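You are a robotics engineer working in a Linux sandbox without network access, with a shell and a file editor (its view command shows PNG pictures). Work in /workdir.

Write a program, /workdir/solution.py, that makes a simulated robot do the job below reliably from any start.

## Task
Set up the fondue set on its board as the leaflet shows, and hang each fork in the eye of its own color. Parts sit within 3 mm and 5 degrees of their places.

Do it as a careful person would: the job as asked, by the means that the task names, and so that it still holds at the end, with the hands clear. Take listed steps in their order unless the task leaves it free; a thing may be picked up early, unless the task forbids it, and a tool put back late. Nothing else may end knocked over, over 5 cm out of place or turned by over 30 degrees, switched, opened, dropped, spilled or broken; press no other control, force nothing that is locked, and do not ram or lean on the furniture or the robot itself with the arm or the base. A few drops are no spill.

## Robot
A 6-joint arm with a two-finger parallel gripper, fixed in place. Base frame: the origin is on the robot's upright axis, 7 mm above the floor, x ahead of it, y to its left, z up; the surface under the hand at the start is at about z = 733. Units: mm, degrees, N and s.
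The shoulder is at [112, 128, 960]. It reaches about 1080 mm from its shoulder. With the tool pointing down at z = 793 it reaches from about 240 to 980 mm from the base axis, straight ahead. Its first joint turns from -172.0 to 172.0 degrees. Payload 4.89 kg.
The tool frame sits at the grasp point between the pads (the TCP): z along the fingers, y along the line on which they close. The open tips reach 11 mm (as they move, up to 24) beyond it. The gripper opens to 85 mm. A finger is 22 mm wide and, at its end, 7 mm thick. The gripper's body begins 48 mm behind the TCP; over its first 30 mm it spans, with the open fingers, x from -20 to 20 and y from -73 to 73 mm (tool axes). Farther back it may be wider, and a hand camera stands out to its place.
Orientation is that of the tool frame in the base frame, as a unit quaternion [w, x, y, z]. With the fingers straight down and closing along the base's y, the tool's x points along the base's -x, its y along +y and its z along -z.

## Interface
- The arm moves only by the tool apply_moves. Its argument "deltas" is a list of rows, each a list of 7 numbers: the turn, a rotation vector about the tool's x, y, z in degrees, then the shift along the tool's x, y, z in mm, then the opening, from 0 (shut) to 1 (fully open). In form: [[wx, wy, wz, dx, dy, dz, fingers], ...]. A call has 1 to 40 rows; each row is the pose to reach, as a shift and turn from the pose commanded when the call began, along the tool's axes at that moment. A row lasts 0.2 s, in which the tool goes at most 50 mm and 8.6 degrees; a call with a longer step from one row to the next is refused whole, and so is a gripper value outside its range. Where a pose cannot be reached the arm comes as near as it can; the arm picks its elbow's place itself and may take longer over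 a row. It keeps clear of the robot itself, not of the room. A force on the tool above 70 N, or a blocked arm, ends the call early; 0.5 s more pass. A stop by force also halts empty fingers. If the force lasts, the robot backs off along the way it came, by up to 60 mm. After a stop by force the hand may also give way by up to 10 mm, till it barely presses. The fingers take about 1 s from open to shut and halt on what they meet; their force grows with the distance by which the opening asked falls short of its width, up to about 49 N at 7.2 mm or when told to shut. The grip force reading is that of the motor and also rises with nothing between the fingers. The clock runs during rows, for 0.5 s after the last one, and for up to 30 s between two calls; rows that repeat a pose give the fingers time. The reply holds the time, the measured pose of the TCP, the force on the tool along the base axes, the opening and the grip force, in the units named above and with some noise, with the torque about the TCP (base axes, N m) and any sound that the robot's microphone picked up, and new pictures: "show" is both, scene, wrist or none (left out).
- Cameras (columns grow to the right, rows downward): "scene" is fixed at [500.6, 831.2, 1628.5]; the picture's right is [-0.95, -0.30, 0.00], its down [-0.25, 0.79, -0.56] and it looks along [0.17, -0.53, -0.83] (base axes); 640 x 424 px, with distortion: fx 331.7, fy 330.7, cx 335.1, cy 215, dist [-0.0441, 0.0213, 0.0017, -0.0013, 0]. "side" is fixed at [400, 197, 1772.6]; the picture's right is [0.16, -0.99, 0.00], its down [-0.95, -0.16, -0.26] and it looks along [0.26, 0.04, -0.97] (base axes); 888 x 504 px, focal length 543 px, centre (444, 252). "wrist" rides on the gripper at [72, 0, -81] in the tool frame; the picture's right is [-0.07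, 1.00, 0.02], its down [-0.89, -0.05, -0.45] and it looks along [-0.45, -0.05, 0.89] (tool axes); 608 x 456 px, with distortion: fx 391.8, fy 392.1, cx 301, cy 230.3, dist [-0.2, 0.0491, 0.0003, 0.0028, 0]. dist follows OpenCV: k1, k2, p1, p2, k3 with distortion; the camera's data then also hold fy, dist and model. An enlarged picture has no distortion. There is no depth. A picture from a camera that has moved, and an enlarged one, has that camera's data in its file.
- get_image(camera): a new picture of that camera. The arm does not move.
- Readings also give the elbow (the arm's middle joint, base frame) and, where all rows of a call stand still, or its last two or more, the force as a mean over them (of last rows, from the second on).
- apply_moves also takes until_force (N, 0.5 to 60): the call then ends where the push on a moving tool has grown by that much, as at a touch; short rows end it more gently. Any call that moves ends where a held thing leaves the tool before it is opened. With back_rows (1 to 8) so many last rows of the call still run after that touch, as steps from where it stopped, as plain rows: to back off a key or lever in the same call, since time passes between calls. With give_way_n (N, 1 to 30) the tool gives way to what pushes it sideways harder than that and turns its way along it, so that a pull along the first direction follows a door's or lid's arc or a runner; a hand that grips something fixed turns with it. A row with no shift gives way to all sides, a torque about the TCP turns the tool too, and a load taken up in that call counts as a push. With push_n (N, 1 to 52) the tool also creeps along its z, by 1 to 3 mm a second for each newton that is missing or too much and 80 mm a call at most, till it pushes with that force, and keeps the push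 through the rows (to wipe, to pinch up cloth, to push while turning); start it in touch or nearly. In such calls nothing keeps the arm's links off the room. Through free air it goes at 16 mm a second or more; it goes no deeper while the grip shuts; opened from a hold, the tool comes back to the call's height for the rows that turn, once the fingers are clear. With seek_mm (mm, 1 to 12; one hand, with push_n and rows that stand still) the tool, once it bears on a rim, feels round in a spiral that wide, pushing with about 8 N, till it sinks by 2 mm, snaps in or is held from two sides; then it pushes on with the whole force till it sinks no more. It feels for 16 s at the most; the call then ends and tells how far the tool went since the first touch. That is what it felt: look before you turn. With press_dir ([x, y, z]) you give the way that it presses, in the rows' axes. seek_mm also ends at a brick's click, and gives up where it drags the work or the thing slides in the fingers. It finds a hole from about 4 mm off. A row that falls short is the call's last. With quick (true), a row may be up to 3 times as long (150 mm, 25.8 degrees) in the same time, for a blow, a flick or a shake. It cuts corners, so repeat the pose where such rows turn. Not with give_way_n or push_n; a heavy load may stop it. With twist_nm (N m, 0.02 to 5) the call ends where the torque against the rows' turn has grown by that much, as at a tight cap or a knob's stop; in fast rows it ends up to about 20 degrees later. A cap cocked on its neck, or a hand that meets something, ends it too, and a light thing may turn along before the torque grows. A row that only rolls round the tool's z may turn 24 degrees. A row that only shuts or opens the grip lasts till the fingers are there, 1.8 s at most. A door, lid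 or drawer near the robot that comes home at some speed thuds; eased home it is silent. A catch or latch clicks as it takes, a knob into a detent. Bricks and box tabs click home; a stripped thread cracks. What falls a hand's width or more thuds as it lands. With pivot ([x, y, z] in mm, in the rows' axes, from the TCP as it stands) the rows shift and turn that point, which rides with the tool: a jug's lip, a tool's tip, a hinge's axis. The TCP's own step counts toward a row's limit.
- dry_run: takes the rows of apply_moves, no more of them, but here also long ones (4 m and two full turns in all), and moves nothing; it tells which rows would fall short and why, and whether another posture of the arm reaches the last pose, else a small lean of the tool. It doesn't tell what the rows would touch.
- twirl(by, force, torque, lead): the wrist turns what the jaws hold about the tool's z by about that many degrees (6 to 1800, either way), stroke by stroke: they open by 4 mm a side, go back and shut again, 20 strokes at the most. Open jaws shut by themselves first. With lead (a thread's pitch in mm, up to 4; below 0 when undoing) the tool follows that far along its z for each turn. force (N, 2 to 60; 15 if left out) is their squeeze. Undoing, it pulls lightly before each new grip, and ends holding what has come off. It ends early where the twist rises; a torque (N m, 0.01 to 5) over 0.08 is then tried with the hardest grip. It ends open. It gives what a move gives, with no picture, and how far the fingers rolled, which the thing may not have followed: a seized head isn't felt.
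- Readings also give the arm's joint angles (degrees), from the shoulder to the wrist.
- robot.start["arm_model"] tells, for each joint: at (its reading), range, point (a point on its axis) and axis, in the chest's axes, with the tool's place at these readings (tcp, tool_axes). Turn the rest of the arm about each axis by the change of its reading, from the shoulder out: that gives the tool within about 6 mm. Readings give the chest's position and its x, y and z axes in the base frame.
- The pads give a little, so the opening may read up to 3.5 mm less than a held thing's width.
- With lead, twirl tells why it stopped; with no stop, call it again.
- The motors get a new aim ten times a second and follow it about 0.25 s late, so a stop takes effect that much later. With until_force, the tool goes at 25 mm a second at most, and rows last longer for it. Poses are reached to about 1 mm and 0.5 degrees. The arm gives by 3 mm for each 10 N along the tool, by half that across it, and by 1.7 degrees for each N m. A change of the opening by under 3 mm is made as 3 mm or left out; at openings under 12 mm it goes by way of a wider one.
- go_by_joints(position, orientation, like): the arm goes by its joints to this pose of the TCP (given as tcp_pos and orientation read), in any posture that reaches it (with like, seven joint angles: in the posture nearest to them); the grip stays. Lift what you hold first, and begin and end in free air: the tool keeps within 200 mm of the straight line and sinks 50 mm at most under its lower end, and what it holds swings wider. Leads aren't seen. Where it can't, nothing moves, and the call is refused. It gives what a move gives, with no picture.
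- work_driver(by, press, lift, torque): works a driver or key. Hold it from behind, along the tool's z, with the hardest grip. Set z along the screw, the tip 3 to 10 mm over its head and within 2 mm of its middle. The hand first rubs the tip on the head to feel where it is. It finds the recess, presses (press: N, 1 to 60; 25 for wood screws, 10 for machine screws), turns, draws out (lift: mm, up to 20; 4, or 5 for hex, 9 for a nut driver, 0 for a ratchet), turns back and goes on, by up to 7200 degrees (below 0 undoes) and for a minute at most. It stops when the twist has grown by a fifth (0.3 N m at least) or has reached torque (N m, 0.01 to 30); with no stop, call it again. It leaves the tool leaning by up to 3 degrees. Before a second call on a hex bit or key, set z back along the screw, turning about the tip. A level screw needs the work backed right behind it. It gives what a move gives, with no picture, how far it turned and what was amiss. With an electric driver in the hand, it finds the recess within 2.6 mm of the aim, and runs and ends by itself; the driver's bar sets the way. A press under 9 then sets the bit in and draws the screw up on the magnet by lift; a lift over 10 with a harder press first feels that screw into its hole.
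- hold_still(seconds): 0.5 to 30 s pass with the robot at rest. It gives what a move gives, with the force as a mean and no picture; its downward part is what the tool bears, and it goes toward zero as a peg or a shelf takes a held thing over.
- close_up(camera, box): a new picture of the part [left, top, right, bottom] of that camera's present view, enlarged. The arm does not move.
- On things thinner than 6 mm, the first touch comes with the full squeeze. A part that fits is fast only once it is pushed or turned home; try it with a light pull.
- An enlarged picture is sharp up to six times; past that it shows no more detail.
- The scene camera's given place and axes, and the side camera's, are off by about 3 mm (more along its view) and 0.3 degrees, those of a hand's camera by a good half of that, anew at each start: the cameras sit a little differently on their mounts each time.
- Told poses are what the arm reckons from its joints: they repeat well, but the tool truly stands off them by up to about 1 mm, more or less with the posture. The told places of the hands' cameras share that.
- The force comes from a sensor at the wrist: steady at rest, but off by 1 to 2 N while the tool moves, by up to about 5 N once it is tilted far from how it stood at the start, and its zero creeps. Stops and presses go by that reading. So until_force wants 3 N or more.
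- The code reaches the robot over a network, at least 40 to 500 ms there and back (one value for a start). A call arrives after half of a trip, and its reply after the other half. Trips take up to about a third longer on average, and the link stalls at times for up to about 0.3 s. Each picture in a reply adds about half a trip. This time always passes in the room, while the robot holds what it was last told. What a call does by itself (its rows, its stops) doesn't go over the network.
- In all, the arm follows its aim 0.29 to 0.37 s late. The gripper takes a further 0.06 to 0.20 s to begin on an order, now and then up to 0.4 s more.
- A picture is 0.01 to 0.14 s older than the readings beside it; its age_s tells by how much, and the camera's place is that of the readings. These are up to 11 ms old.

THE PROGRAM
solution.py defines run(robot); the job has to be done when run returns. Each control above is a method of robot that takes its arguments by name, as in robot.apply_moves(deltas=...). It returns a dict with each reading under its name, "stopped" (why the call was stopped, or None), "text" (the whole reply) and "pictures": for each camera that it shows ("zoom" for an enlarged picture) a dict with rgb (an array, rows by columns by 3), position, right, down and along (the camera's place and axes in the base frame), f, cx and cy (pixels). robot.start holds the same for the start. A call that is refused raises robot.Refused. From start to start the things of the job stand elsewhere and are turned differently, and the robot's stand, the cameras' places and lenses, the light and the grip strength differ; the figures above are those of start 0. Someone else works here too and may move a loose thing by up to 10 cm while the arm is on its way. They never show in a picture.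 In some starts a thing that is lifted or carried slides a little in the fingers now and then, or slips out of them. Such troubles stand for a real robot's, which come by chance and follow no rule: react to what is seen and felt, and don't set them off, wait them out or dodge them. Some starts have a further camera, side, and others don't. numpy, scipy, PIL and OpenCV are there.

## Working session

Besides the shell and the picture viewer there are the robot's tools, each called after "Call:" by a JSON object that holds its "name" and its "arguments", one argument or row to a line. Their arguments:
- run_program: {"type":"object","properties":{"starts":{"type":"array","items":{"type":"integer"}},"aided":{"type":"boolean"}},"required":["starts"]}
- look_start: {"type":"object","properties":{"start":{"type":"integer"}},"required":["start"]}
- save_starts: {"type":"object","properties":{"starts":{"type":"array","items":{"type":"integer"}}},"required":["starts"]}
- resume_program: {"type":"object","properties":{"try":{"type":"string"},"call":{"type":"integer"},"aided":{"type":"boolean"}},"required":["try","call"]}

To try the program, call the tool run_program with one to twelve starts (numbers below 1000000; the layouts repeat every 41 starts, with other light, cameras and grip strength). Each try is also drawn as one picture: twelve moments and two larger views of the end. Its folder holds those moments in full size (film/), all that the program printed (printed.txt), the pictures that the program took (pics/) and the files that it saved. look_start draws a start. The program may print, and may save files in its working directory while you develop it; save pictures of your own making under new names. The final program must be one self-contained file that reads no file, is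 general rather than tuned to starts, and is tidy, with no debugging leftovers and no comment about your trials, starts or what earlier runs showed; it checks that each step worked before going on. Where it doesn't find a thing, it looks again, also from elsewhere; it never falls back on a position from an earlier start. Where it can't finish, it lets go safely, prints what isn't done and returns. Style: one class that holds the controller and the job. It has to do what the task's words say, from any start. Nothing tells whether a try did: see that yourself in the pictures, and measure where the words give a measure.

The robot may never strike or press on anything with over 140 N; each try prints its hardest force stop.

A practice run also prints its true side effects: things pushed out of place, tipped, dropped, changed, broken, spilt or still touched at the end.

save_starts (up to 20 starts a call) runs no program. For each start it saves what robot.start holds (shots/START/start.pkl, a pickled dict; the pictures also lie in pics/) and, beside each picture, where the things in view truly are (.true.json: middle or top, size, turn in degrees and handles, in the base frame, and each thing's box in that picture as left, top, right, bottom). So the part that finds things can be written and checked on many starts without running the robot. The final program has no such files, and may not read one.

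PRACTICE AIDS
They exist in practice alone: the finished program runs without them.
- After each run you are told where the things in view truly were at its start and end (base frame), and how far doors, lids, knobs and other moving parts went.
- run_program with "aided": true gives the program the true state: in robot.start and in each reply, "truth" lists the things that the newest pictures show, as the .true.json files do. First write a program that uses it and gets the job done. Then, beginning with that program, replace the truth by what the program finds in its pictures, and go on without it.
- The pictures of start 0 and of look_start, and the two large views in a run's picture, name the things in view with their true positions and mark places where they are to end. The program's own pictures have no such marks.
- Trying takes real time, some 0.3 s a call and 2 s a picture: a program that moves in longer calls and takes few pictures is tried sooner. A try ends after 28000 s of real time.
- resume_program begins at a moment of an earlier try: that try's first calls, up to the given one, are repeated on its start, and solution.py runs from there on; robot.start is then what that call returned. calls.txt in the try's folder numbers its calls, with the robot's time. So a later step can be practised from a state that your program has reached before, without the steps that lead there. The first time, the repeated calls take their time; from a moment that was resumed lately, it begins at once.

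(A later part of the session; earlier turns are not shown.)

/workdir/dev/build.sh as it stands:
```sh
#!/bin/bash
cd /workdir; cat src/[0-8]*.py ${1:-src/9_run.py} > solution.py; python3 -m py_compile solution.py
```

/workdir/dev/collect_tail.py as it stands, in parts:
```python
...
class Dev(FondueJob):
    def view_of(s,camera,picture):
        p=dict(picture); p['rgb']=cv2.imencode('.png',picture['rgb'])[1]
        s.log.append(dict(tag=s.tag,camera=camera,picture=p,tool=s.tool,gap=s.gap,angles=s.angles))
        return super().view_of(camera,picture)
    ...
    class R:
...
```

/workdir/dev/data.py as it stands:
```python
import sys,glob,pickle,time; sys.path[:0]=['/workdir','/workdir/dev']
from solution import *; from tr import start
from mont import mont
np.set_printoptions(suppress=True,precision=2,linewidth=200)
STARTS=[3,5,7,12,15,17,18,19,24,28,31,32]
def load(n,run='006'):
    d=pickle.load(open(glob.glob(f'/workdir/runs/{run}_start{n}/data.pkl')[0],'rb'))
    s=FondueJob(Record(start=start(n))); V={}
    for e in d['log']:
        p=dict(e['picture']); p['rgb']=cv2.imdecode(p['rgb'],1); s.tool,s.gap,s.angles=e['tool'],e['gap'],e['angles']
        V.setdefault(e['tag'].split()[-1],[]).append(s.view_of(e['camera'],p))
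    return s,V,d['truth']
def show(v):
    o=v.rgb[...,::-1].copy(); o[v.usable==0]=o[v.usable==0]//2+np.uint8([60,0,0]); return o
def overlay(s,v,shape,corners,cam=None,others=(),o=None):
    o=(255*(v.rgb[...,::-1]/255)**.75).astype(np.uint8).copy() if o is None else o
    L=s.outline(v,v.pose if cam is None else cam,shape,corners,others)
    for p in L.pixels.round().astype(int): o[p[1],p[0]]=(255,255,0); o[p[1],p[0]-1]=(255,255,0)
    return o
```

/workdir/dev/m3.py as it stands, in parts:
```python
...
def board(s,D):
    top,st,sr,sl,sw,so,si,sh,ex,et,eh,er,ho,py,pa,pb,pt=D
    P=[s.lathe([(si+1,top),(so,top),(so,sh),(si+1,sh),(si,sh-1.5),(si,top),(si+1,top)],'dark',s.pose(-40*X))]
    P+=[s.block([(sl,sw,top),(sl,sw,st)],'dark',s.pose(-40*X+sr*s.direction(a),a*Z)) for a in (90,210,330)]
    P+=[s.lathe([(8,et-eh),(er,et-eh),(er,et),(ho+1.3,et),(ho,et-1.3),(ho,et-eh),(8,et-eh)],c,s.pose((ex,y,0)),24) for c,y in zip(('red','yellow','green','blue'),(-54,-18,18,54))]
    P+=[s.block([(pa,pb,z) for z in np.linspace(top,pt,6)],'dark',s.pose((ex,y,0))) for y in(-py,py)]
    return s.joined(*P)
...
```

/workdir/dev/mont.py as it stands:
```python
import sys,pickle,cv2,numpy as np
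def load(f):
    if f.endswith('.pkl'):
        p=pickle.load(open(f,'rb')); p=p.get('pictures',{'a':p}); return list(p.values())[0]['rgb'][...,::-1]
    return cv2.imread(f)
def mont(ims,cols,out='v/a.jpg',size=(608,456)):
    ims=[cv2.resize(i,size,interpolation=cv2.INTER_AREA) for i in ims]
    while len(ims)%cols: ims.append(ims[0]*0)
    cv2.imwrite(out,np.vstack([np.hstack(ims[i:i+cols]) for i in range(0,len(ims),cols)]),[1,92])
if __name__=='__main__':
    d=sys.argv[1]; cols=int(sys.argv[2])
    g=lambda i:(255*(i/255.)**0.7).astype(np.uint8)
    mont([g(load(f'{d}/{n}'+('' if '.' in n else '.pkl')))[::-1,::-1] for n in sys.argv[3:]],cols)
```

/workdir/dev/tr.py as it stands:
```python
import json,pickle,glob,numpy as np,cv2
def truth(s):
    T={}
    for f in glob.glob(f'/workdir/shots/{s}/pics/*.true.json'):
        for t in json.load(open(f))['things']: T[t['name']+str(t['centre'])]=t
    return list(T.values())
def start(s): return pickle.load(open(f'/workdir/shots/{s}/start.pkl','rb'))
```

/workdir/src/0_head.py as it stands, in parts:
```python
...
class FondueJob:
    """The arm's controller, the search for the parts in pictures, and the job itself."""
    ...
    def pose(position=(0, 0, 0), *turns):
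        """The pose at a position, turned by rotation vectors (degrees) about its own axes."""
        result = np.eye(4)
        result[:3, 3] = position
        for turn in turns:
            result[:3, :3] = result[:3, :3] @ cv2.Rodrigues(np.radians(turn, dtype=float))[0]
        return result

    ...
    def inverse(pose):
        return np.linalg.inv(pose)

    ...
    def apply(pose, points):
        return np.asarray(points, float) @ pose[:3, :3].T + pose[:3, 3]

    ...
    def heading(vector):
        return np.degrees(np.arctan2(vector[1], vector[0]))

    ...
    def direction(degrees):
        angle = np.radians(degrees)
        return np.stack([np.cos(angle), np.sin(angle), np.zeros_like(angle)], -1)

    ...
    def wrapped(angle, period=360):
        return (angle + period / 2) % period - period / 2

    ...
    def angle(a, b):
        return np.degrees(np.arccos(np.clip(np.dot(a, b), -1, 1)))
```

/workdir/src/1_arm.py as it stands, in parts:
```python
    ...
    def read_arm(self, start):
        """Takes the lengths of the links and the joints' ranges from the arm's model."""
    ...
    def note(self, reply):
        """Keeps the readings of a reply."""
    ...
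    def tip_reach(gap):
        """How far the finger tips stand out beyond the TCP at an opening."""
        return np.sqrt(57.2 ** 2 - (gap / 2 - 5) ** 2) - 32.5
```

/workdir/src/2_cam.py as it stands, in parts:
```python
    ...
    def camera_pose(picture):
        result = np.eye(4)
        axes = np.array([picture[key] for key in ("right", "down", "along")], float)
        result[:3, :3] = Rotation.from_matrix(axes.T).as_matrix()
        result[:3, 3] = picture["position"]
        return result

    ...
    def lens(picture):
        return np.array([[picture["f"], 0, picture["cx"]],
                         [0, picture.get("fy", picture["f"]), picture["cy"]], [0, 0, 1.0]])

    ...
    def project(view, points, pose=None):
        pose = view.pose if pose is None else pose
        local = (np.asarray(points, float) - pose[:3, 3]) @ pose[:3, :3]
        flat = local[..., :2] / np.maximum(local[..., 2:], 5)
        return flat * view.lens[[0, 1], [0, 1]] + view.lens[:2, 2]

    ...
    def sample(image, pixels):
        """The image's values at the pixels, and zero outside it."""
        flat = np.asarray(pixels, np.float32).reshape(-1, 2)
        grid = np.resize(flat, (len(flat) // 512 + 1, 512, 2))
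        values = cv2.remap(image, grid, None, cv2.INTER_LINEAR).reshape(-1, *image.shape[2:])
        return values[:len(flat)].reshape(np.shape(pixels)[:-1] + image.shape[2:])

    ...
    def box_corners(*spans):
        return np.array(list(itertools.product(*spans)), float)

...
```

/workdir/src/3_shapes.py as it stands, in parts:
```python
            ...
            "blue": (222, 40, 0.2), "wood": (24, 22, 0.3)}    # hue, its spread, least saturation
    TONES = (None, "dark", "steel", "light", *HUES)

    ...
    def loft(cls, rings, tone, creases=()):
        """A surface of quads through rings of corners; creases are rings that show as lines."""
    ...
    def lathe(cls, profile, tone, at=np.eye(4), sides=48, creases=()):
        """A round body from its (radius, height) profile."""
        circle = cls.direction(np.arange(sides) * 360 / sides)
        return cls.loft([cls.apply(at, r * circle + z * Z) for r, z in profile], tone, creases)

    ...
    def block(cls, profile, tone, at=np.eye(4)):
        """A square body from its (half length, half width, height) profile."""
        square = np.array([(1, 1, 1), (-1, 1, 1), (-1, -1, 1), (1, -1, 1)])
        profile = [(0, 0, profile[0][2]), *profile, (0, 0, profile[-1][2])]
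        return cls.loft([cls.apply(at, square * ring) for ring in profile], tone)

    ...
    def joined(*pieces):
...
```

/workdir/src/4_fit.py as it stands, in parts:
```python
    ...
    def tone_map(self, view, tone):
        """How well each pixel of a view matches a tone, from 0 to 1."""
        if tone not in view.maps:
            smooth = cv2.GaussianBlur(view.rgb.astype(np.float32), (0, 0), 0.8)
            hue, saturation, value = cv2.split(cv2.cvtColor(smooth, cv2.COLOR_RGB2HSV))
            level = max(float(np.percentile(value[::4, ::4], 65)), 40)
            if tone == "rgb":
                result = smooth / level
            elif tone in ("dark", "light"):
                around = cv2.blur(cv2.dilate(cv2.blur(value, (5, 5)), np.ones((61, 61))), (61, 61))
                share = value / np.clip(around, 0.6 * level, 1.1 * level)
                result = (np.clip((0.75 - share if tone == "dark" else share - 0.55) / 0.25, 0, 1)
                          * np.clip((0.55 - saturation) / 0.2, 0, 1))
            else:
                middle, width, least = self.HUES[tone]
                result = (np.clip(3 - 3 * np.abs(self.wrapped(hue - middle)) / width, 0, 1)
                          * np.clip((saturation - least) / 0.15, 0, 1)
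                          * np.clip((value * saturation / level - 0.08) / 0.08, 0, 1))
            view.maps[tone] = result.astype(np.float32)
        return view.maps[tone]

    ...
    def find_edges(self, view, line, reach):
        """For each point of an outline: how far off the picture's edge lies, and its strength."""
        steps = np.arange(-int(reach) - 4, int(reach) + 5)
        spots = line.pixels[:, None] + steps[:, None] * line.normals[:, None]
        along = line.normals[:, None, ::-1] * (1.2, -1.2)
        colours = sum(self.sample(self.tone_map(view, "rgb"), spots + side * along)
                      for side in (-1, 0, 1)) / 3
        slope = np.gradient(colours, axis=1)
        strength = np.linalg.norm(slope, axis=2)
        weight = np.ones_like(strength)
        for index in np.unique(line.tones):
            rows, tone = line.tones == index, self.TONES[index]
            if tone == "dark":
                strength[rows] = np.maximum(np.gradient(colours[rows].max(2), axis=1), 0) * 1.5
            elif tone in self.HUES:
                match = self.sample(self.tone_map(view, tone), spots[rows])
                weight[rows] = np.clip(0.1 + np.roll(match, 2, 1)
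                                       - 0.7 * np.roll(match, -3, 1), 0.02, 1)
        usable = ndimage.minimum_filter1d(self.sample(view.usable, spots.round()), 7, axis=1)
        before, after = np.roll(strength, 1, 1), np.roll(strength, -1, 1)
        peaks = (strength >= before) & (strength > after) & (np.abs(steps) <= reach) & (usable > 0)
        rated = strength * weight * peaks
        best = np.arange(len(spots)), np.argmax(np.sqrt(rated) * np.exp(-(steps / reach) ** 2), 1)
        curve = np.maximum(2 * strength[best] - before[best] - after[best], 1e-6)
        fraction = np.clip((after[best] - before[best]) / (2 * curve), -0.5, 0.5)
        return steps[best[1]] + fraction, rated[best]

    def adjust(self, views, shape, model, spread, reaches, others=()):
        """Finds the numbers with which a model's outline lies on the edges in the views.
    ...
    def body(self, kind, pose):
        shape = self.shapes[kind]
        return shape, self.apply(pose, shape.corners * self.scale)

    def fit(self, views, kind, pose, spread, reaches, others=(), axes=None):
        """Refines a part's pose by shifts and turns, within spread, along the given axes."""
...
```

Call:
{"name": "run_program", "arguments": {
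  "starts": [0],
  "aided": true
}}

```text
start 0: the program ran to its end; ended at 294 s after 104 calls; force stops 0; side effects: none; picture: runs/008_start0/film.png
truly, at the start (base frame, mm): fondue board middle [712.0, 311.0, 788.0], turned 66.0 degrees; burner cup middle [517.0, 378.0, 746.0], turned -168.0 degrees; burner cover middle [536.0, 231.0, 741.0], turned 95.0 degrees; stand leg middle [742.0, -100.0, 775.0], turned 122.0 degrees; stand leg middle [780.0, -88.0, 775.0], turned 124.0 degrees; stand leg middle [811.0, -66.0, 775.0], turned 124.0 degrees; stand ring middle [871.0, 49.0, 740.0], turned -106.0 degrees; fondue pot middle [566.0, 660.0, 763.0], turned -172.0 degrees; pot lid middle [748.0, 589.0, 751.0], turned 85.0 degrees; green fondue fork middle [621.0, 83.0, 752.0], turned -103.0 degrees; red fondue fork middle [632.0, 143.0, 752.0], turned -95.0 degrees; blue fondue fork middle [600.0, -7.0, 752.0], turned -103.0 degrees; yellow fondue fork middle [607.0, 50.0, 752.0], turned -113.0 degrees; fork rest middle [596.0, 65.0, 742.0], turned -103.0 degrees; leg rack middle [780.0, -88.0, 743.0], turned 34.0 degrees
truly, at the end (base frame, mm): fondue board middle [712.0, 311.0, 788.0], turned 66.0 degrees; burner cup middle [517.0, 378.0, 746.0], turned -168.0 degrees; burner cover middle [536.0, 231.0, 741.0], turned 95.0 degrees; stand leg middle [742.0, -100.0, 775.0], turned 122.0 degrees; stand leg middle [779.0, -88.0, 775.0], turned 124.0 degrees; stand leg middle [811.0, -66.0, 775.0], turned 124.0 degrees; stand ring middle [949.0, -4.0, 740.0], turned -106.0 degrees; fondue pot middle [566.0, 660.0, 763.0], turned -171.0 degrees; pot lid middle [749.0, 590.0, 751.0], turned 85.0 degrees; green fondue fork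 middle [621.0, 83.0, 752.0], turned -103.0 degrees; red fondue fork middle [632.0, 143.0, 752.0], turned -95.0 degrees; blue fondue fork middle [600.0, -7.0, 752.0], turned -103.0 degrees; yellow fondue fork middle [607.0, 50.0, 752.0], turned -113.0 degrees; drip pan middle [590.0, 773.0, 740.0], turned -74.0 degrees; drip pan middle [565.0, 840.0, 740.0], turned -130.0 degrees; drip pan middle [680.0, 804.0, 740.0], turned -54.0 degrees
cup gap 50.2 [ 0.65 -0.55  0.52]
cup [0.0, -0.2, -1.2] [0.1, -0.25, -1.09] [0.03, -0.02, -0.01] 47.2 50.2
stopped in row 23: the force on the tool changed by as much as was asked; the commanded pose now lies on the row's line, as far along as the tool got [0.3       0.2       0.2997191] [-0.1  0.1  0.8]
[0.3       0.2       0.3997191] [0.   0.38 0.84]
cover gap 50.8 [ 0.9  -0.36  0.65]
cover [0.2, 0.0, -0.7] [0.11, 0.04, -0.9] [0.01, 0.02, -0.02] 47.7 50.8
stopped in row 23: the force on the tool changed by as much as was asked; the commanded pose now lies on the row's line, as far along as the tool got [0.4       0.2       0.2997191] [ 0.3 -0.1  0.6]
[0.4       0.2       0.2997191] [ 0.33 -0.22  0.12]
ring gap 0.0 [ 0.4  -0.28  1.1 ]
ring [0.1, -0.5, 0.1] [0.2, -0.33, -0.16] [0.07, -0.01, -0.02] 38.7 0.0
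None [-0.2         0.1        -3.94534102] [ 0.5 -0.2  2.7]
[-0.1        -0.3        -3.94534102] [ 1.11 -1.2   3.07]
leg gap 5.6 [0.72 0.06 0.76]
leg [0.5, -0.3, -1.2] [0.28, -0.26, -1.09] [0.04, 0.06, -0.04] 47.1 5.6
stopped in row 23: the force on the tool changed by as much as was asked; the commanded pose now lies on the row's line, as far along as the tool got [ 0.5        -0.3         0.33497573] [ 0.1 -0.4  1. ]
[ 0.5        -0.3         0.33497573] [-0.03 -0.31  0.71]
go None [-0.1  1.1 -2.1 -1.  -0.1  0.2]
lid gap 24.1 [ 0.31 -0.21  0.54]
lid [0.6, -0.2, -1.4] [0.65, -0.14, -1.42] [0.02, 0.08, -0.02] 48.2 24.1
stopped in row 23: the force on the tool changed by as much as was asked; the commanded pose now lies on the row's line, as far along as the tool got [0.2       0.        0.4938275] [0.2 0.2 0. ]
[0.2       0.        0.4938275] [0.3  0.01 0.16]
pot gap 5.0 [-0.55 -0.3   0.81]
pot [1.0, -0.4, -2.7] [0.78, -0.56, -2.85] [-0.1, 0.13, -0.03] 46.7 5.0
stopped in row 23: the force on the tool changed by as much as was asked; the commanded pose now lies on the row's line, as far along as the tool got [0.6        0.1        0.15465898] [ 0.5  0.5 -1.8]
[0.6        0.1        0.25465898] [0.55 0.25 0.14]
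```

```bash
cd /workdir; dev/build.sh dev/collect_tail.py; cat > dev/m5.py <<'E'
from data import *
s,V,T=load(0,'008'); k=.947; ims=[]
for n,y,z0,gap,res in [('cup',0,12,51,.16),('cover',0,8,51,.16),('leg',0,52,6,.22),('lid',0,24,25,.25),('pot',56.5,37,5,.25)]:
    v=V[n][0]; o=s.apply(v.tool,(0,y,s.tip_reach(gap)+z0)); U,W=np.meshgrid((np.arange(608)-304)*res,(400-np.arange(456))*res)
    im=s.sample(v.rgb,s.project(v,o+k*(U[...,None]*v.tool[:3,1]-W[...,None]*v.tool[:3,2])))[...,::-1]; im=(255*(im/255)**.7).astype(np.uint8).copy()
    d=o-v.pose[:3,3]; print(n,s.angle(d/np.linalg.norm(d),v.tool[:3,2]))
    for a in range(-80,90,10):
        for b in range(-10,100,10): cv2.circle(im,(int(304+a/res),int(400-b/res)),1+(a==0 or b==0),(0,255,255),-1)
    ims.append(im)
small=[cv2.resize(show(V[n+'_w'][0]),(304,228)) for n in('cup','leg','lid','pot')]
mont(ims+[np.vstack([np.hstack(small[:2]),np.hstack(small[2:])])],3)
E
python3 dev/m5.py
```

```text
cup 86.19996011135918
cover 87.27034166529228
leg 82.06009455271727
lid 84.7522468572073
pot 83.85019391765643
```

View /workdir/v/a.jpg

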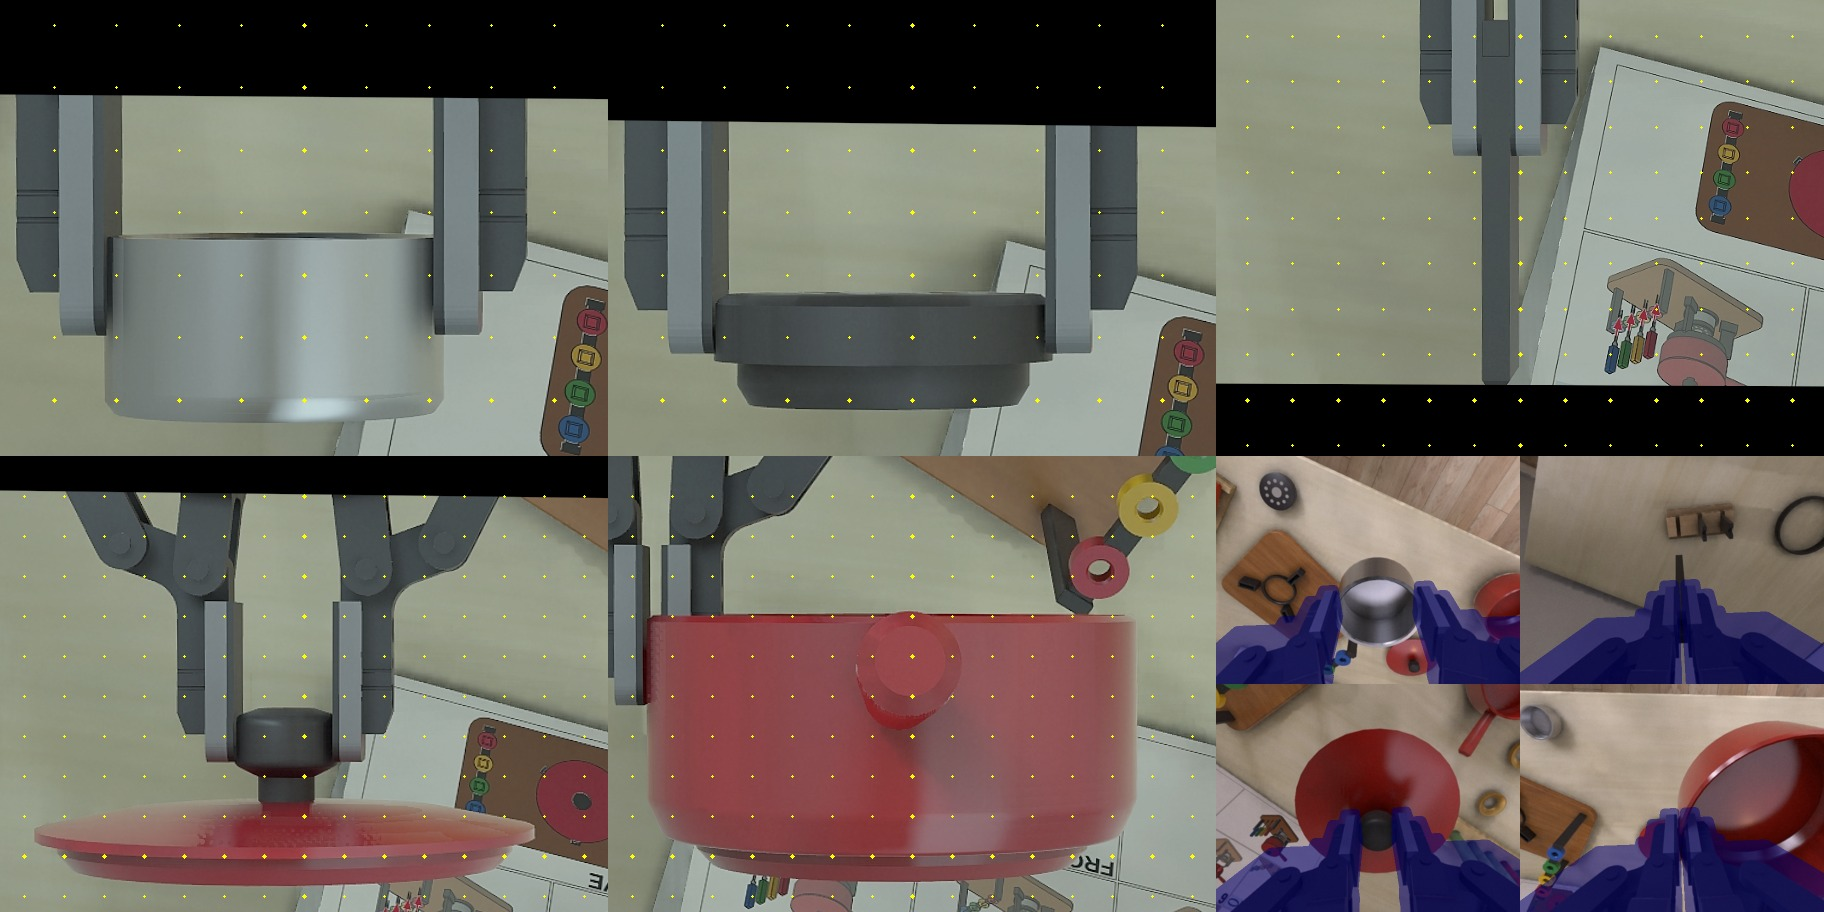

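```bash
cd /workdir; cat > dev/m6.py <<'E'
from data import *
from scipy.optimize import least_squares
s=FondueJob(Record(start=start(2))); v=s.view_of('scene',start(2)['pictures']['scene'])
src=np.float32([[706-640,178],[840-640,90],[903-640,190],[808-640,299]]); W,H=480,360
ref=cv2.warpPerspective(start(2)['pictures']['scene']['rgb'],cv2.getPerspectiveTransform(src,np.float32([[0,0],[W,0],[W,H],[0,H]])),(W,H),flags=cv2.INTER_CUBIC)
S=cv2.SIFT_create(); k0,d0=S.detectAndCompute(ref,None); R={}; acc=[]
from tr import truth
def pts(x,uv,z):
    return s.apply(s.pose((x[0],x[1],z),x[2]*Z,x[3]*X),np.c_[(uv[:,0]/W-.5)*x[4],(1-uv[:,1]/H)*x[4]*x[5],0*uv[:,0]])
for n in range(40):
    d=start(n); s=FondueJob(Record(start=d)); b=[t for t in truth(n) if 'board' in t['name']][0]; z=b['foot_top_z'][0]; obs=[]
    for c in('scene','side'):
        v=s.view_of(c,d['pictures'][c]); im=cv2.resize(v.rgb,None,fx=2.5,fy=2.5,interpolation=cv2.INTER_CUBIC); k,de=S.detectAndCompute(im,None)
        m=[a for a,b_ in cv2.BFMatcher().knnMatch(d0,de,2) if a.distance<.8*b_.distance]
        if len(m)<12: continue
        A=np.float32([k0[a.queryIdx].pt for a in m]);B=np.float32([k[a.trainIdx].pt for a in m]); M,i=cv2.findHomography(A,B,cv2.RANSAC,3); i=i[:,0]>0
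        if i.sum()>12: obs.append((v,A[i],(B[i]+.5)/2.5-.5)); acc.append(cv2.warpPerspective(im,M,(W,H),flags=17))
    r=least_squares(lambda x:np.concatenate([(s.project(v,pts(x,A,z))-B).ravel() for v,A,B in obs]),[b['centre'][0]+200,b['centre'][1],-90,60,400,.75]); R[n]=r.x
    if n<14: print(n,r.x,b['size'][0])
A=np.array(list(R.values())); print(A.min(0),A.max(0),np.median(A,0)); pickle.dump(R,open('dev/leaflets.pkl','wb'))
cv2.imwrite('v/a.jpg',np.median(acc,0)[...,::-1].astype(np.uint8))
E
python3 dev/m6.py
```

```text
0 [918.11 423.58 -96.28  59.65 384.96   0.72] 237.0
1 [1021.71  303.39  -94.36   59.48  450.16    0.72] 231.0
2 [905.01 291.81 -93.69  58.79 431.51   0.72] 237.0
3 [1040.51  342.55 -103.87   60.02  391.14    0.71] 242.0
4 [901.37 205.92 -80.07  61.07 428.21   0.74] 231.0
5 [950.44 137.58 -95.4   59.79 402.98   0.71] 246.0
6 [ 921.03   33.75 -105.98   59.8   383.14    0.72] 248.0
7 [1027.75   42.51  -96.24   54.35  391.67    0.69] 236.0
8 [844.96 107.18 -96.76  58.92 437.46   0.72] 234.0
9 [877.59  82.93 -93.23  60.99 445.83   0.75] 232.0
10 [1046.    223.84  -83.8    61.91  386.66    0.72] 235.0
11 [924.08 231.36 -82.41  62.43 432.08   0.74] 237.0
12 [1096.95  205.36  -99.38   56.68  426.76    0.71] 238.0
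13 [1053.19  319.06  -98.44   59.22  384.66    0.72] 243.0
[ 716.51 -453.76 -137.84   54.35  383.14    0.69] [1096.95  435.25  -77.52   63.51  450.16    0.75] [954.61 209.14 -93.87  59.79 413.59   0.72]
```

View /workdir/v/a.jpg

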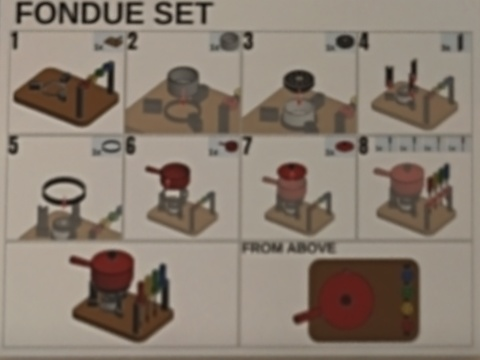

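```bash
cd /workdir; cat >> src/3_shapes.py <<'E'
    COLOURS = ("blue", "green", "yellow", "red")
    SEAT = np.array([-40.0, 0, 0])          # the burner's axis, on the board
    SOCKETS = (90, 210, 330)                # directions of the legs' sockets from that axis
    EYES = [np.array([98.0, y, 116]) for y in (54, 18, -18, -54)]

    @classmethod
    def socket(cls, angle, height):
        return cls.pose(cls.SEAT + 52 * cls.direction(angle) + height * Z, angle * Z)

    @classmethod
    def board_shape(cls, eye_colours):
        seat = [(29, 16), (32, 16), (32, 22.3), (28.8, 22.3), (27.75, 20.8), (27.75, 16), (29, 16)]
        eye = [(8, -10), (13, -10), (13, 0), (6.5, 0), (5.2, -1.3), (5.2, -10), (8, -10)]
        return cls.joined(
            cls.lathe(seat, "dark", cls.pose(cls.SEAT)),
            *(cls.block([(15.35, 6.38, z) for z in (16, 26, 36)], "dark", cls.socket(angle, 0))
              for angle in cls.SOCKETS),
            *(cls.lathe(eye, colour, cls.pose(place), 24)
              for colour, place in zip(eye_colours, cls.EYES)),
            *(cls.block([(7.8, 3.8, z) for z in range(16, 117, 20)], "dark", cls.pose((98, y, 0)))
              for y in (-73, 73)))

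    @classmethod
    def fork_shape(cls, colour):
        """A fork with its handle up; the origin is at the handle's shoulder."""
        shaft = [(0, -71), (1.45, -71), (1.45, -15), (4, -7), (4, 0), (0, 0)]
        tine = [(0, -93), (0.5, -93), (0.8, -76), (0, -76)]
        return cls.joined(
            cls.block([(6.5, 6.5, 0), (6.5, 6.5, 27), (6.5, 6.5, 54), (4.5, 4.5, 57)], colour),
            cls.lathe(shaft, "steel", sides=12),
            *(cls.lathe(tine, "steel", cls.pose(x * X), 6) for x in (-2.6, 2.6)))

    @classmethod
    def leg_shape(cls):
        horn = [[(12, 2.9, z), (x, 2.9, z), (x, -2.9, z), (12, -2.9, z)]
                for x, z in ((2.8, 71.5), (2.8, 75), (6.2, 80))] + [[(9, 0, 80)] * 4]
        plate = [(11, 2, 0)] + [(12, 2.9, z) for z in np.linspace(1.5, 71.5, 8)]
        return cls.joined(cls.block(plate, "dark"), cls.loft(horn, "dark"),
                          cls.loft(np.multiply(horn, (-1, -1, 1)), "dark"))

    @classmethod
    def all_shapes(cls):
        cup = [(0, 0), (25, 0), (27, 2), (27, 28), (25.2, 28), (24, 26.8), (24, 3), (0, 3)]
        cover = [(0, 0), (21.8, 0), (23.3, 3), (23.3, 7), (27, 7), (27, 15.5), (25.5, 17), (0, 17)]
        ring = [(52, 0), (53, 0), (54, 1.5), (54, 16), (51.2, 16), (50, 14.5), (50, 1.5), (51, 0),
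                (52, 0)]
        bowl = [(0, 0), (47, 0), (49.3, 5), (55, 5), (60.2, 14), (61.4, 60.5), (60.5, 62),
                (58.5, 62), (57.2, 60), (56, 12), (0, 10)]
        handle = [(0, 0), (7.8, 0), (10.5, 61.3), (7, 65), (0, 65)]
        lid = [(0, 0), (54, 0), (56.3, 7), (62, 7), (62, 9.5), (30, 15.5), (0, 17)]
        knob = [(0, 17), (7, 17), (7, 22.5), (12.9, 26.5), (12.9, 36.5), (10, 39), (0, 39)]
        return {
            "board": cls.board_shape(["vivid"] * 4),
            "cup": cls.lathe(cup, "steel", creases=(3, 5)),
            "cover": cls.lathe(cover, "dark"),
            "ring": cls.lathe(ring, "dark"),
            "pot": cls.joined(cls.lathe(bowl, "red"),
                              cls.lathe(handle, "red", cls.pose((60, 0, 44), 82 * Y), 16)),
            "lid": cls.joined(cls.lathe(lid, "red"), cls.lathe(knob, "dark", sides=24)),
            "leg": cls.leg_shape(),
            "slot": cls.joined(*(cls.block([(18, 5, 0), (18, 5, 17)], "wood", cls.pose(y * Y))
                                 for y in (-8.5, 8.5))),
            **{f"{colour} fork": cls.fork_shape(colour) for colour in cls.COLOURS}}

E
python3 - <<'E'
p='/workdir/src/3_shapes.py'; t=open(p).read()
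t=t.replace('TONES = (None, "dark", "steel", "light", *HUES)','TONES = (None, "dark", "steel", "vivid", *HUES)'); open(p,'w').write(t)
p='/workdir/src/4_fit.py'; t=open(p).read()
t=t.replace('''            elif tone in ("dark", "light"):''','''            elif tone == "vivid":
                result = np.max([self.tone_map(view, colour) for colour in self.COLOURS], 0)
            elif tone == "edge":
                slope = np.linalg.norm(np.gradient(smooth / level, axis=(0, 1)), axis=(0, 3))
                width = int(2 * view.lens[0, 0] / abs(view.pose[2, 3] - self.table)) | 1
                result = np.clip(cv2.dilate(slope, np.ones((width, width))) / 0.05 - 0.3, 0, 1)
            elif tone in ("dark", "light", "steel"):''').replace('elif tone in self.HUES:','elif tone != "steel":')
open(p,'w').write(t)
E
cat > src/5_search.py <<'E'
    # ------------------------------------------------------------------ finding things in views

    def probes(self, kind):
        """Groups of (tone, wanted, points): where a thing shows a tone and where it does not."""
        def circle(radius, height, count=12):
            return radius * self.direction(np.arange(count) * 360 / count + 15) + height * Z

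        grid = self.box_corners
        if kind.endswith("fork"):
            colour = kind.split()[0]
            return [(colour, True, grid((0, -3, 3), (0,), (28, 5, 16, 40, 51))),
                    (colour, False, grid((-16, 16), (0,), (10, 28, 46))),
                    (colour, False, grid((0,), (0,), (-10, -14))),
                    (colour, False, grid((0,), (0,), (66, 70))),
                    ("edge", True, grid((0,), (0,), range(-70, -15, 9)))]
        if kind == "leaflet":
            def sheet(*spots):
                return [(u, v * 0.5, v * 0.866) for u, v in spots]
            return [("red", True, sheet((88, 60), (88, 34), (77, 48), (102, 48))),
                    ("red", True, sheet((-107, 72), (-54, 146), (43, 152))),
                    ("wood", True, sheet((123, 68), (123, 28), (67, 74), (-162, 212), (-96, 24))),
                    ("light", True, sheet((25, 56), (175, 48), (-25, 48), (-167, 48), (167, 80),
                                          (40, 18), (163, 24), (-15, 160), (-150, 162)))]
        return {
            "board": [("wood", True, grid((10, -105, 50), (0, -70, 70))),
                      ("wood", False, np.r_[grid((-90, 0, 90), (-115, 115), (0,)),
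                                            grid((-150, 150), (-50, 50), (0,))]),
                      ("vivid", True, [eye + x * X for eye in self.EYES for x in (-8, 8)]),
                      ("dark", True, [self.SEAT + r * self.direction(angle) + 28 * Z
                                      for angle in self.SOCKETS for r in (44, 52, 60)])],
            "cup": [("edge", True, circle(25.5, 28, 20)), ("light", True, circle(13, 28, 6)),
                    ("edge", False, circle(42, 28)), ("wood", False, circle(18, 28, 6)),
                    ("vivid", False, circle(18, 28, 6))],
            "cover": [("dark", True, circle(23, 17)), ("light", True, circle(3, 17, 4)),
                      ("dark", False, circle(36, 12))],
            "ring": [("dark", True, circle(52, 8, 20)), ("dark", False, circle(36, 8)),
                     ("dark", False, circle(68, 8))],
            "pot": [("red", True, circle(56, 55)), ("red", False, circle(84, 50)),
                    ("red", True, grid((80, 95, 108, 118), (0,), (50,))),
                    ("red", False, grid((100, 115), (-22, 22), (50,)))],
            "lid": [("dark", True, circle(5, 33, 4)), ("red", True, circle(55, 10)),
                    ("red", False, circle(70, 9))],
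            "leg": [("dark", True, grid((0, -9, 9), (0,), (66, 52))),
                    ("dark", True, grid((0, -9, 9), (0,), (38, 24))),
                    ("dark", False, grid((-20, 20), (0,), (50, 75))),
                    ("dark", False, grid((-6, 6), (-12, 12), (78,))),
                    ("dark", False, grid((-9, 9), (0,), (92,)))]}[kind]

    def rate(self, views, probes, spots, turns):
        """How well the probes match with a thing at each spot and turn, from 0 to 1."""
        cosine, sine = np.cos(np.radians(turns))[:, None], np.sin(np.radians(turns))[:, None]
        scores = np.ones(len(spots))
        for tone, wanted, points in probes:
            live = scores > 0.1
            x, y, z = points.T
            places = spots[live, None] + np.stack(
                [cosine[live] * x - sine[live] * y, sine[live] * x + cosine[live] * y,
                 z + 0 * sine[live]], -1)
            hits = seen = 0
            for view in views:
                pixels = self.project(view, places)
                usable = self.sample(view.usable, pixels)
                match = self.sample(self.tone_map(view, tone), pixels)
                hits = hits + ((match if wanted else 1 - match) * usable).sum(1)
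                seen = seen + usable.sum(1)
            scores[live] *= hits / np.maximum(seen, 0.7 * len(points))
            scores[~live] = 0
        return scores

    def scan(self, views, kind, rest, centre, radius, size=None):
        """The likeliest poses, with their scores, of a thing that lies on the table as in rest."""
        grid = {"board": 8, "leaflet": 10, "pot": 6, "lid": 5, "cup": 2}.get(kind, 3)
        stride = 360 if kind in self.ROUND else 4 if kind in ("board", "leaflet") else 10
        probes = [(tone, wanted, self.apply(rest, np.multiply(points, size or self.scale)))
                  for tone, wanted, points in self.probes(kind)]
        anchor = probes[0][2][0] * (1, 1, 0)
        probes = [(tone, wanted, points - anchor) for tone, wanted, points in probes]
        steps = np.arange(-radius, radius + grid, grid)
        spots = np.stack(np.meshgrid(centre[0] + steps, centre[1] + steps, self.table), -1)
        spots = spots.reshape(-1, 3)
        spots = spots[np.abs(np.hypot(*(spots - self.arm.base)[:, :2].T) - 750) < 470]
        first = [(*probes[0][:2], probes[0][2][:1])]
        spots = spots[self.rate(views, first, spots, np.zeros(len(spots))) > 0.4]
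        turns = np.arange(0, 360, stride)
        table = np.array([self.rate(views, probes, spots, np.full(len(spots), turn))
                          for turn in turns])
        scores, turns = table.max(0), turns[table.argmax(0)]
        around = self.box_corners(*[np.linspace(-1, 1, 7)] * 3)
        found = []
        while len(found) < 7 and len(spots) and scores.max() > 0.1:
            best = scores.argmax()
            near = spots[best] + around * (grid, grid, 0)
            swung = turns[best] + around[:, 2] * (stride % 360)
            fine = self.rate(views, probes, near, swung)
            weights = (fine / fine.max()) ** 20
            pose = self.pose(np.average(near, 0, weights), np.average(swung, 0, weights) * Z)
            found.append((fine.max(), pose @ self.pose(-anchor) @ rest))
            scores[np.linalg.norm(spots - spots[best], axis=1) < 12 + 3 * grid] = 0
        return sorted(found, key=lambda item: -item[0])

    def detect(self, views, kind, rest, centre, radius, spread, others=()):
        """The well-fitting poses of a kind of part around a place, the best first."""
        found = []
        for score, pose in self.scan(views, kind, rest, centre, radius):
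            if self.behind_leaflet(pose[:3, 3]):
                continue
            hiding = [*others, *self.holder(kind, pose)]
            result = self.fit(views, kind, pose, spread, (6, 4, 2, 1), hiding)
            result.score = score * result.support
            if result.support > 0.45 and result.score > 0.17:
                found.append(result)
        return sorted(found, key=lambda result: -result.score)

    def holder(self, kind, pose):
        """The slot of the rack, which hides the foot of a leg that stands in it."""
        racked = kind == "leg" and pose[2, 2] > 0.9 and pose[2, 3] < self.table + 10
        return [self.body("slot", pose)] if racked else []

    def behind_leaflet(self, point):
        if self.leaflet is None:
            return False
        x, y, _ = self.apply(self.inverse(self.leaflet.pose), point)
        return y > 0 and abs(x) < 200 * self.leaflet.size + 0.3 * y

    def spot_leaflet(self, views):
        found = [(score, size, pose) for size in (0.96, 1.01, 1.06, 1.11)
                 for score, pose in self.scan(views, "leaflet", np.eye(4), self.board[:3, 3], 450,
                                              size)]
        score, size, pose = max(found, key=lambda item: item[0], default=(0, 0, None))
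        return Record(pose=pose, size=size, score=score) if score > 0.25 else None

    def fit_board(self, views, pose, spread, reaches, trim=0.0):
        """Fits the board's place, turn and size; with trim, also how the camera is mounted."""
        shape = self.shapes["board"]

        def unpack(values):
            return (pose @ self.pose(values[:3], values[3] * Z), self.scale + values[4],
                    self.pose(values[5:8], values[8:]))

        def model(values):
            place, scale, change = unpack(values)
            return self.apply(place, shape.corners * scale), [view.pose @ change for view in views]

        spread = np.r_[spread, trim * np.array([1.5, 1.5, 2, 0.15, 0.15, 0.15])]
        result = self.adjust(views, shape, model, spread, reaches)
        result.pose, result.scale, result.trim = unpack(result.values)
        return result

    def spot_board(self, view, centre, radius):
        fits = [self.fit_board([view], pose, (8, 8, 8, 4, 0.02), (10, 6, 4, 2, 1.5))
                for _, pose in self.scan([view], "board", np.eye(4), centre, radius)[:3]]
        return max((fit for fit in fits if fit.support > 0.55), key=lambda fit: fit.support,
                   default=None)

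    def read_eyes(self, views):
        """The colours of the eyes, in the order of EYES."""
        ring = 9.5 * self.direction(np.arange(0, 360, 30))

        def match(eye, colour):
            points = self.apply(self.board, (eye + ring) * self.scale)
            return sum(self.sample(self.tone_map(view, colour), self.project(view, points)).mean()
                       for view in views)

        return max(itertools.permutations(self.COLOURS),
                   key=lambda order: sum(map(match, self.EYES, order)))

E
cat > dev/off_tail.py <<'E'
    ROUND = ("cup", "cover", "ring", "lid")
    def __init__(self, robot):
        self.robot = robot
        self.arm = self.read_arm(robot.start)
        self.note(robot.start)
        self.aim, self.opening = self.tool.copy(), self.FULL_GAP
        self.mount = self.inverse(self.tool) @ self.camera_pose(robot.start["pictures"]["wrist"])
        self.trim = {camera: np.eye(4) for camera in robot.start["pictures"]}
        self.shapes=self.all_shapes(); self.scale=.96; self.table=740; self.leaflet=None
E
sed -i 's/grid = np.resize(flat, (len(flat) \/\/ 512 + 1, 512, 2))/grid = np.pad(flat, ((0, 512 - len(flat) % 512), (0, 0))).reshape(-1, 512, 2)/' src/2_cam.py
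dev/build.sh dev/off_tail.py; cat > dev/t1.py <<'E'
from data import *
from tr import truth
L=pickle.load(open('dev/leaflets.pkl','rb'))
for n in range(40):
    d=start(n); s=FondueJob(Record(start=d)); b=[t for t in truth(n) if 'board' in t['name']][0]
    v=s.view_of('scene',d['pictures']['scene']); t0=time.time(); r=s.spot_board(v,(650,0),700); t1=time.time()
    s.board=s.pose(b['centre']); l=s.spot_leaflet([v])
    print(n,r and (round(r.support,2),(r.pose[:2,3]-b['centre'][:2]).round(),round(s.wrapped(s.heading(r.pose[:,0])-b['yaw']))),l and (round(l.score,2),(l.pose[:2,3]-L[n][:2]).round(),round(s.wrapped(s.heading(l.pose[:,0])-L[n][2])),round(l.size*400-L[n][4])),round(t1-t0),round(time.time()-t1))
E
python3 dev/t1.py | sed 's/np.float64//g; s/array//g; s/[(),]//g'
```

```text
Traceback (most recent call last):
  File "/workdir/dev/t1.py", line 6, in <module>
    v=s.view_of('scene',d['pictures']['scene']); t0=time.time(); r=s.spot_board(v,(650,0),700); t1=time.time()
                                                                   ~~~~~~~~~~~~^^^^^^^^^^^^^^^
  File "/workdir/solution.py", line 764, in spot_board
    for _, pose in self.scan([view], "board", np.eye(4), centre, radius)[:3]]
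                   ~~~~~~~~~^^^^^^^^^^^^^^^^^^^^^^^^^^^^^^^^^^^^^^^^^^^^
  File "/workdir/solution.py", line 687, in scan
    probes = [(tone, wanted, self.apply(rest, np.multiply(points, size or self.scale)))
                             ~~~~~~~~~~^^^^^^^^^^^^^^^^^^^^^^^^^^^^^^^^^^^^^^^^^^^^^^^
  File "/workdir/solution.py", line 49, in apply
    return np.asarray(points, float) @ pose[:3, :3].T + pose[:3, 3]
           ~~~~~~~~~~~~~~~~~~~~~~~~~~^~~~~~~~~~~~~~~~
ValueError: matmul: Input operand 1 has a mismatch in its core dimension 0, with gufunc signature (n?,k),(k,m?)->(n?,m?) (size 3 is different from 2)
```

```bash
cd /workdir; sed -i 's/grid((10, -105, 50), (0, -70, 70)))/grid((10, -105, 50), (0, -70, 70), (16,)))/' src/5_search.py; dev/build.sh dev/off_tail.py; python3 dev/t1.py 2>&1| sed 's/np.float64//g; s/array//g; s/[(),]//g'
```

```text
0 0.91 [-2.  3.] 0 0.96 [-6.  5.] -2 -1 0 0
1 0.91 [-3.  5.] 0 1.0 [11. -3.] -6 -46 0 0
2 0.95 [-6.  2.] 0 1.0 [11. -2.] -6 -48 1 0
3 0.91 [8. 7.] 0 1.0 [1. 8.] -1 -7 1 0
4 0.91 [ 10. -13.] 0 1.0 [ 14. -11.] -4 -24 0 0
5 0.96 [-9.  3.] 0 1.0 [-6. -2.] -2 -19 0 0
6 0.9 [-8.  3.] 0 1.0 [-4.  3.] -3 1 0 0
7 0.91 [5. 3.] 0 1.0 [12.  4.] -2 -8 1 0
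8 0.91 [-4.  7.] 0 0.99 [ 2. -3.] 1 -13 0 0
9 0.93 [ 18. -18.] 0 1.0 [ 37. -29.] -9 -42 1 0
10 0.96 [-10.   2.] 0 1.0 [-11.  -1.] -3 -3 0 0
11 0.94 [-15.   2.] 0 0.45 [-220.  160.] 50 12 2 1
12 0.93 [-13.  16.] 0 1.0 [-9. 16.] -3 -23 0 0
13 None 1.0 [-9. 10.] -3 -1 0 0
14 0.94 [ 8. -3.] 0 1.0 [10. -6.] -1 -9 0 0
15 0.95 [ 11. -10.] 1 0.93 [ 12. -13.] -2 -8 0 0
16 0.92 [ 8. -5.] 1 1.0 [11. -7.] -1 -2 0 0
17 0.93 [16. -9.] 0 1.0 [ 30. -14.] -7 -43 1 1
18 0.94 [ 6. -1.] 0 1.0 [12.  0.] -1 -17 0 0
19 0.94 [ 6. -5.] 0 1.0 [ 19. -10.] -5 -38 0 0
20 0.95 [11. -5.] 0 0.98 [11. -8.] -2 0 0 0
21 0.91 [-6.  5.] 0 1.0 [-1.  4.] -3 -19 1 0
22 0.92 [-2.  6.] 0 1.0 [5. 2.] -4 -30 2 0
23 0.93 [-7.  1.] 0 1.0 [2. 2.] -1 -20 0 0
24 0.96 [ 6. -5.] 0 1.0 [ 7. -5.] -2 -24 0 0
25 0.95 [-3. -3.] 0 1.0 [12. -5.] -4 -28 0 0
26 0.94 [4. 7.] 0 0.95 [2. 6.] -2 -1 0 0
27 0.86 [ 7. -4.] 0 0.96 [ 8. -5.] -1 -10 0 0
28 0.9 [-10.  16.] 1 1.0 [-4. 15.] -4 -21 1 0
29 0.91 [-7.  9.] -1 1.0 [ 6. -1.] -5 -31 1 0
30 0.97 [4. 8.] 0 1.0 [25. -4.] -9 -47 1 0
31 0.94 [ 0. 11.] 0 1.0 [2. 3.] -2 -16 1 0
32 0.96 [ 2. -7.] -1 1.0 [  8. -17.] -3 -21 0 0
33 0.91 [ 8. -5.] 0 1.0 [20. -9.] -7 -43 1 0
34 0.96 [-4.  3.] 0 1.0 [10. -1.] -5 -37 0 0
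35 0.97 [-2.  3.] 0 1.0 [ 4. -3.] -2 -21 1 0
36 0.95 [ 7. -2.] 0 1.0 [12. -4.] -3 -23 1 0
37 0.91 [ 14. -12.] 0 0.98 [ 20. -18.] -3 0 0 0
38 0.93 [0. 6.] 0 1.0 [7. 5.] -1 -13 0 0
39 0.94 [3. 1.] 0 1.0 [11. -4.] -2 -16 0 0
```

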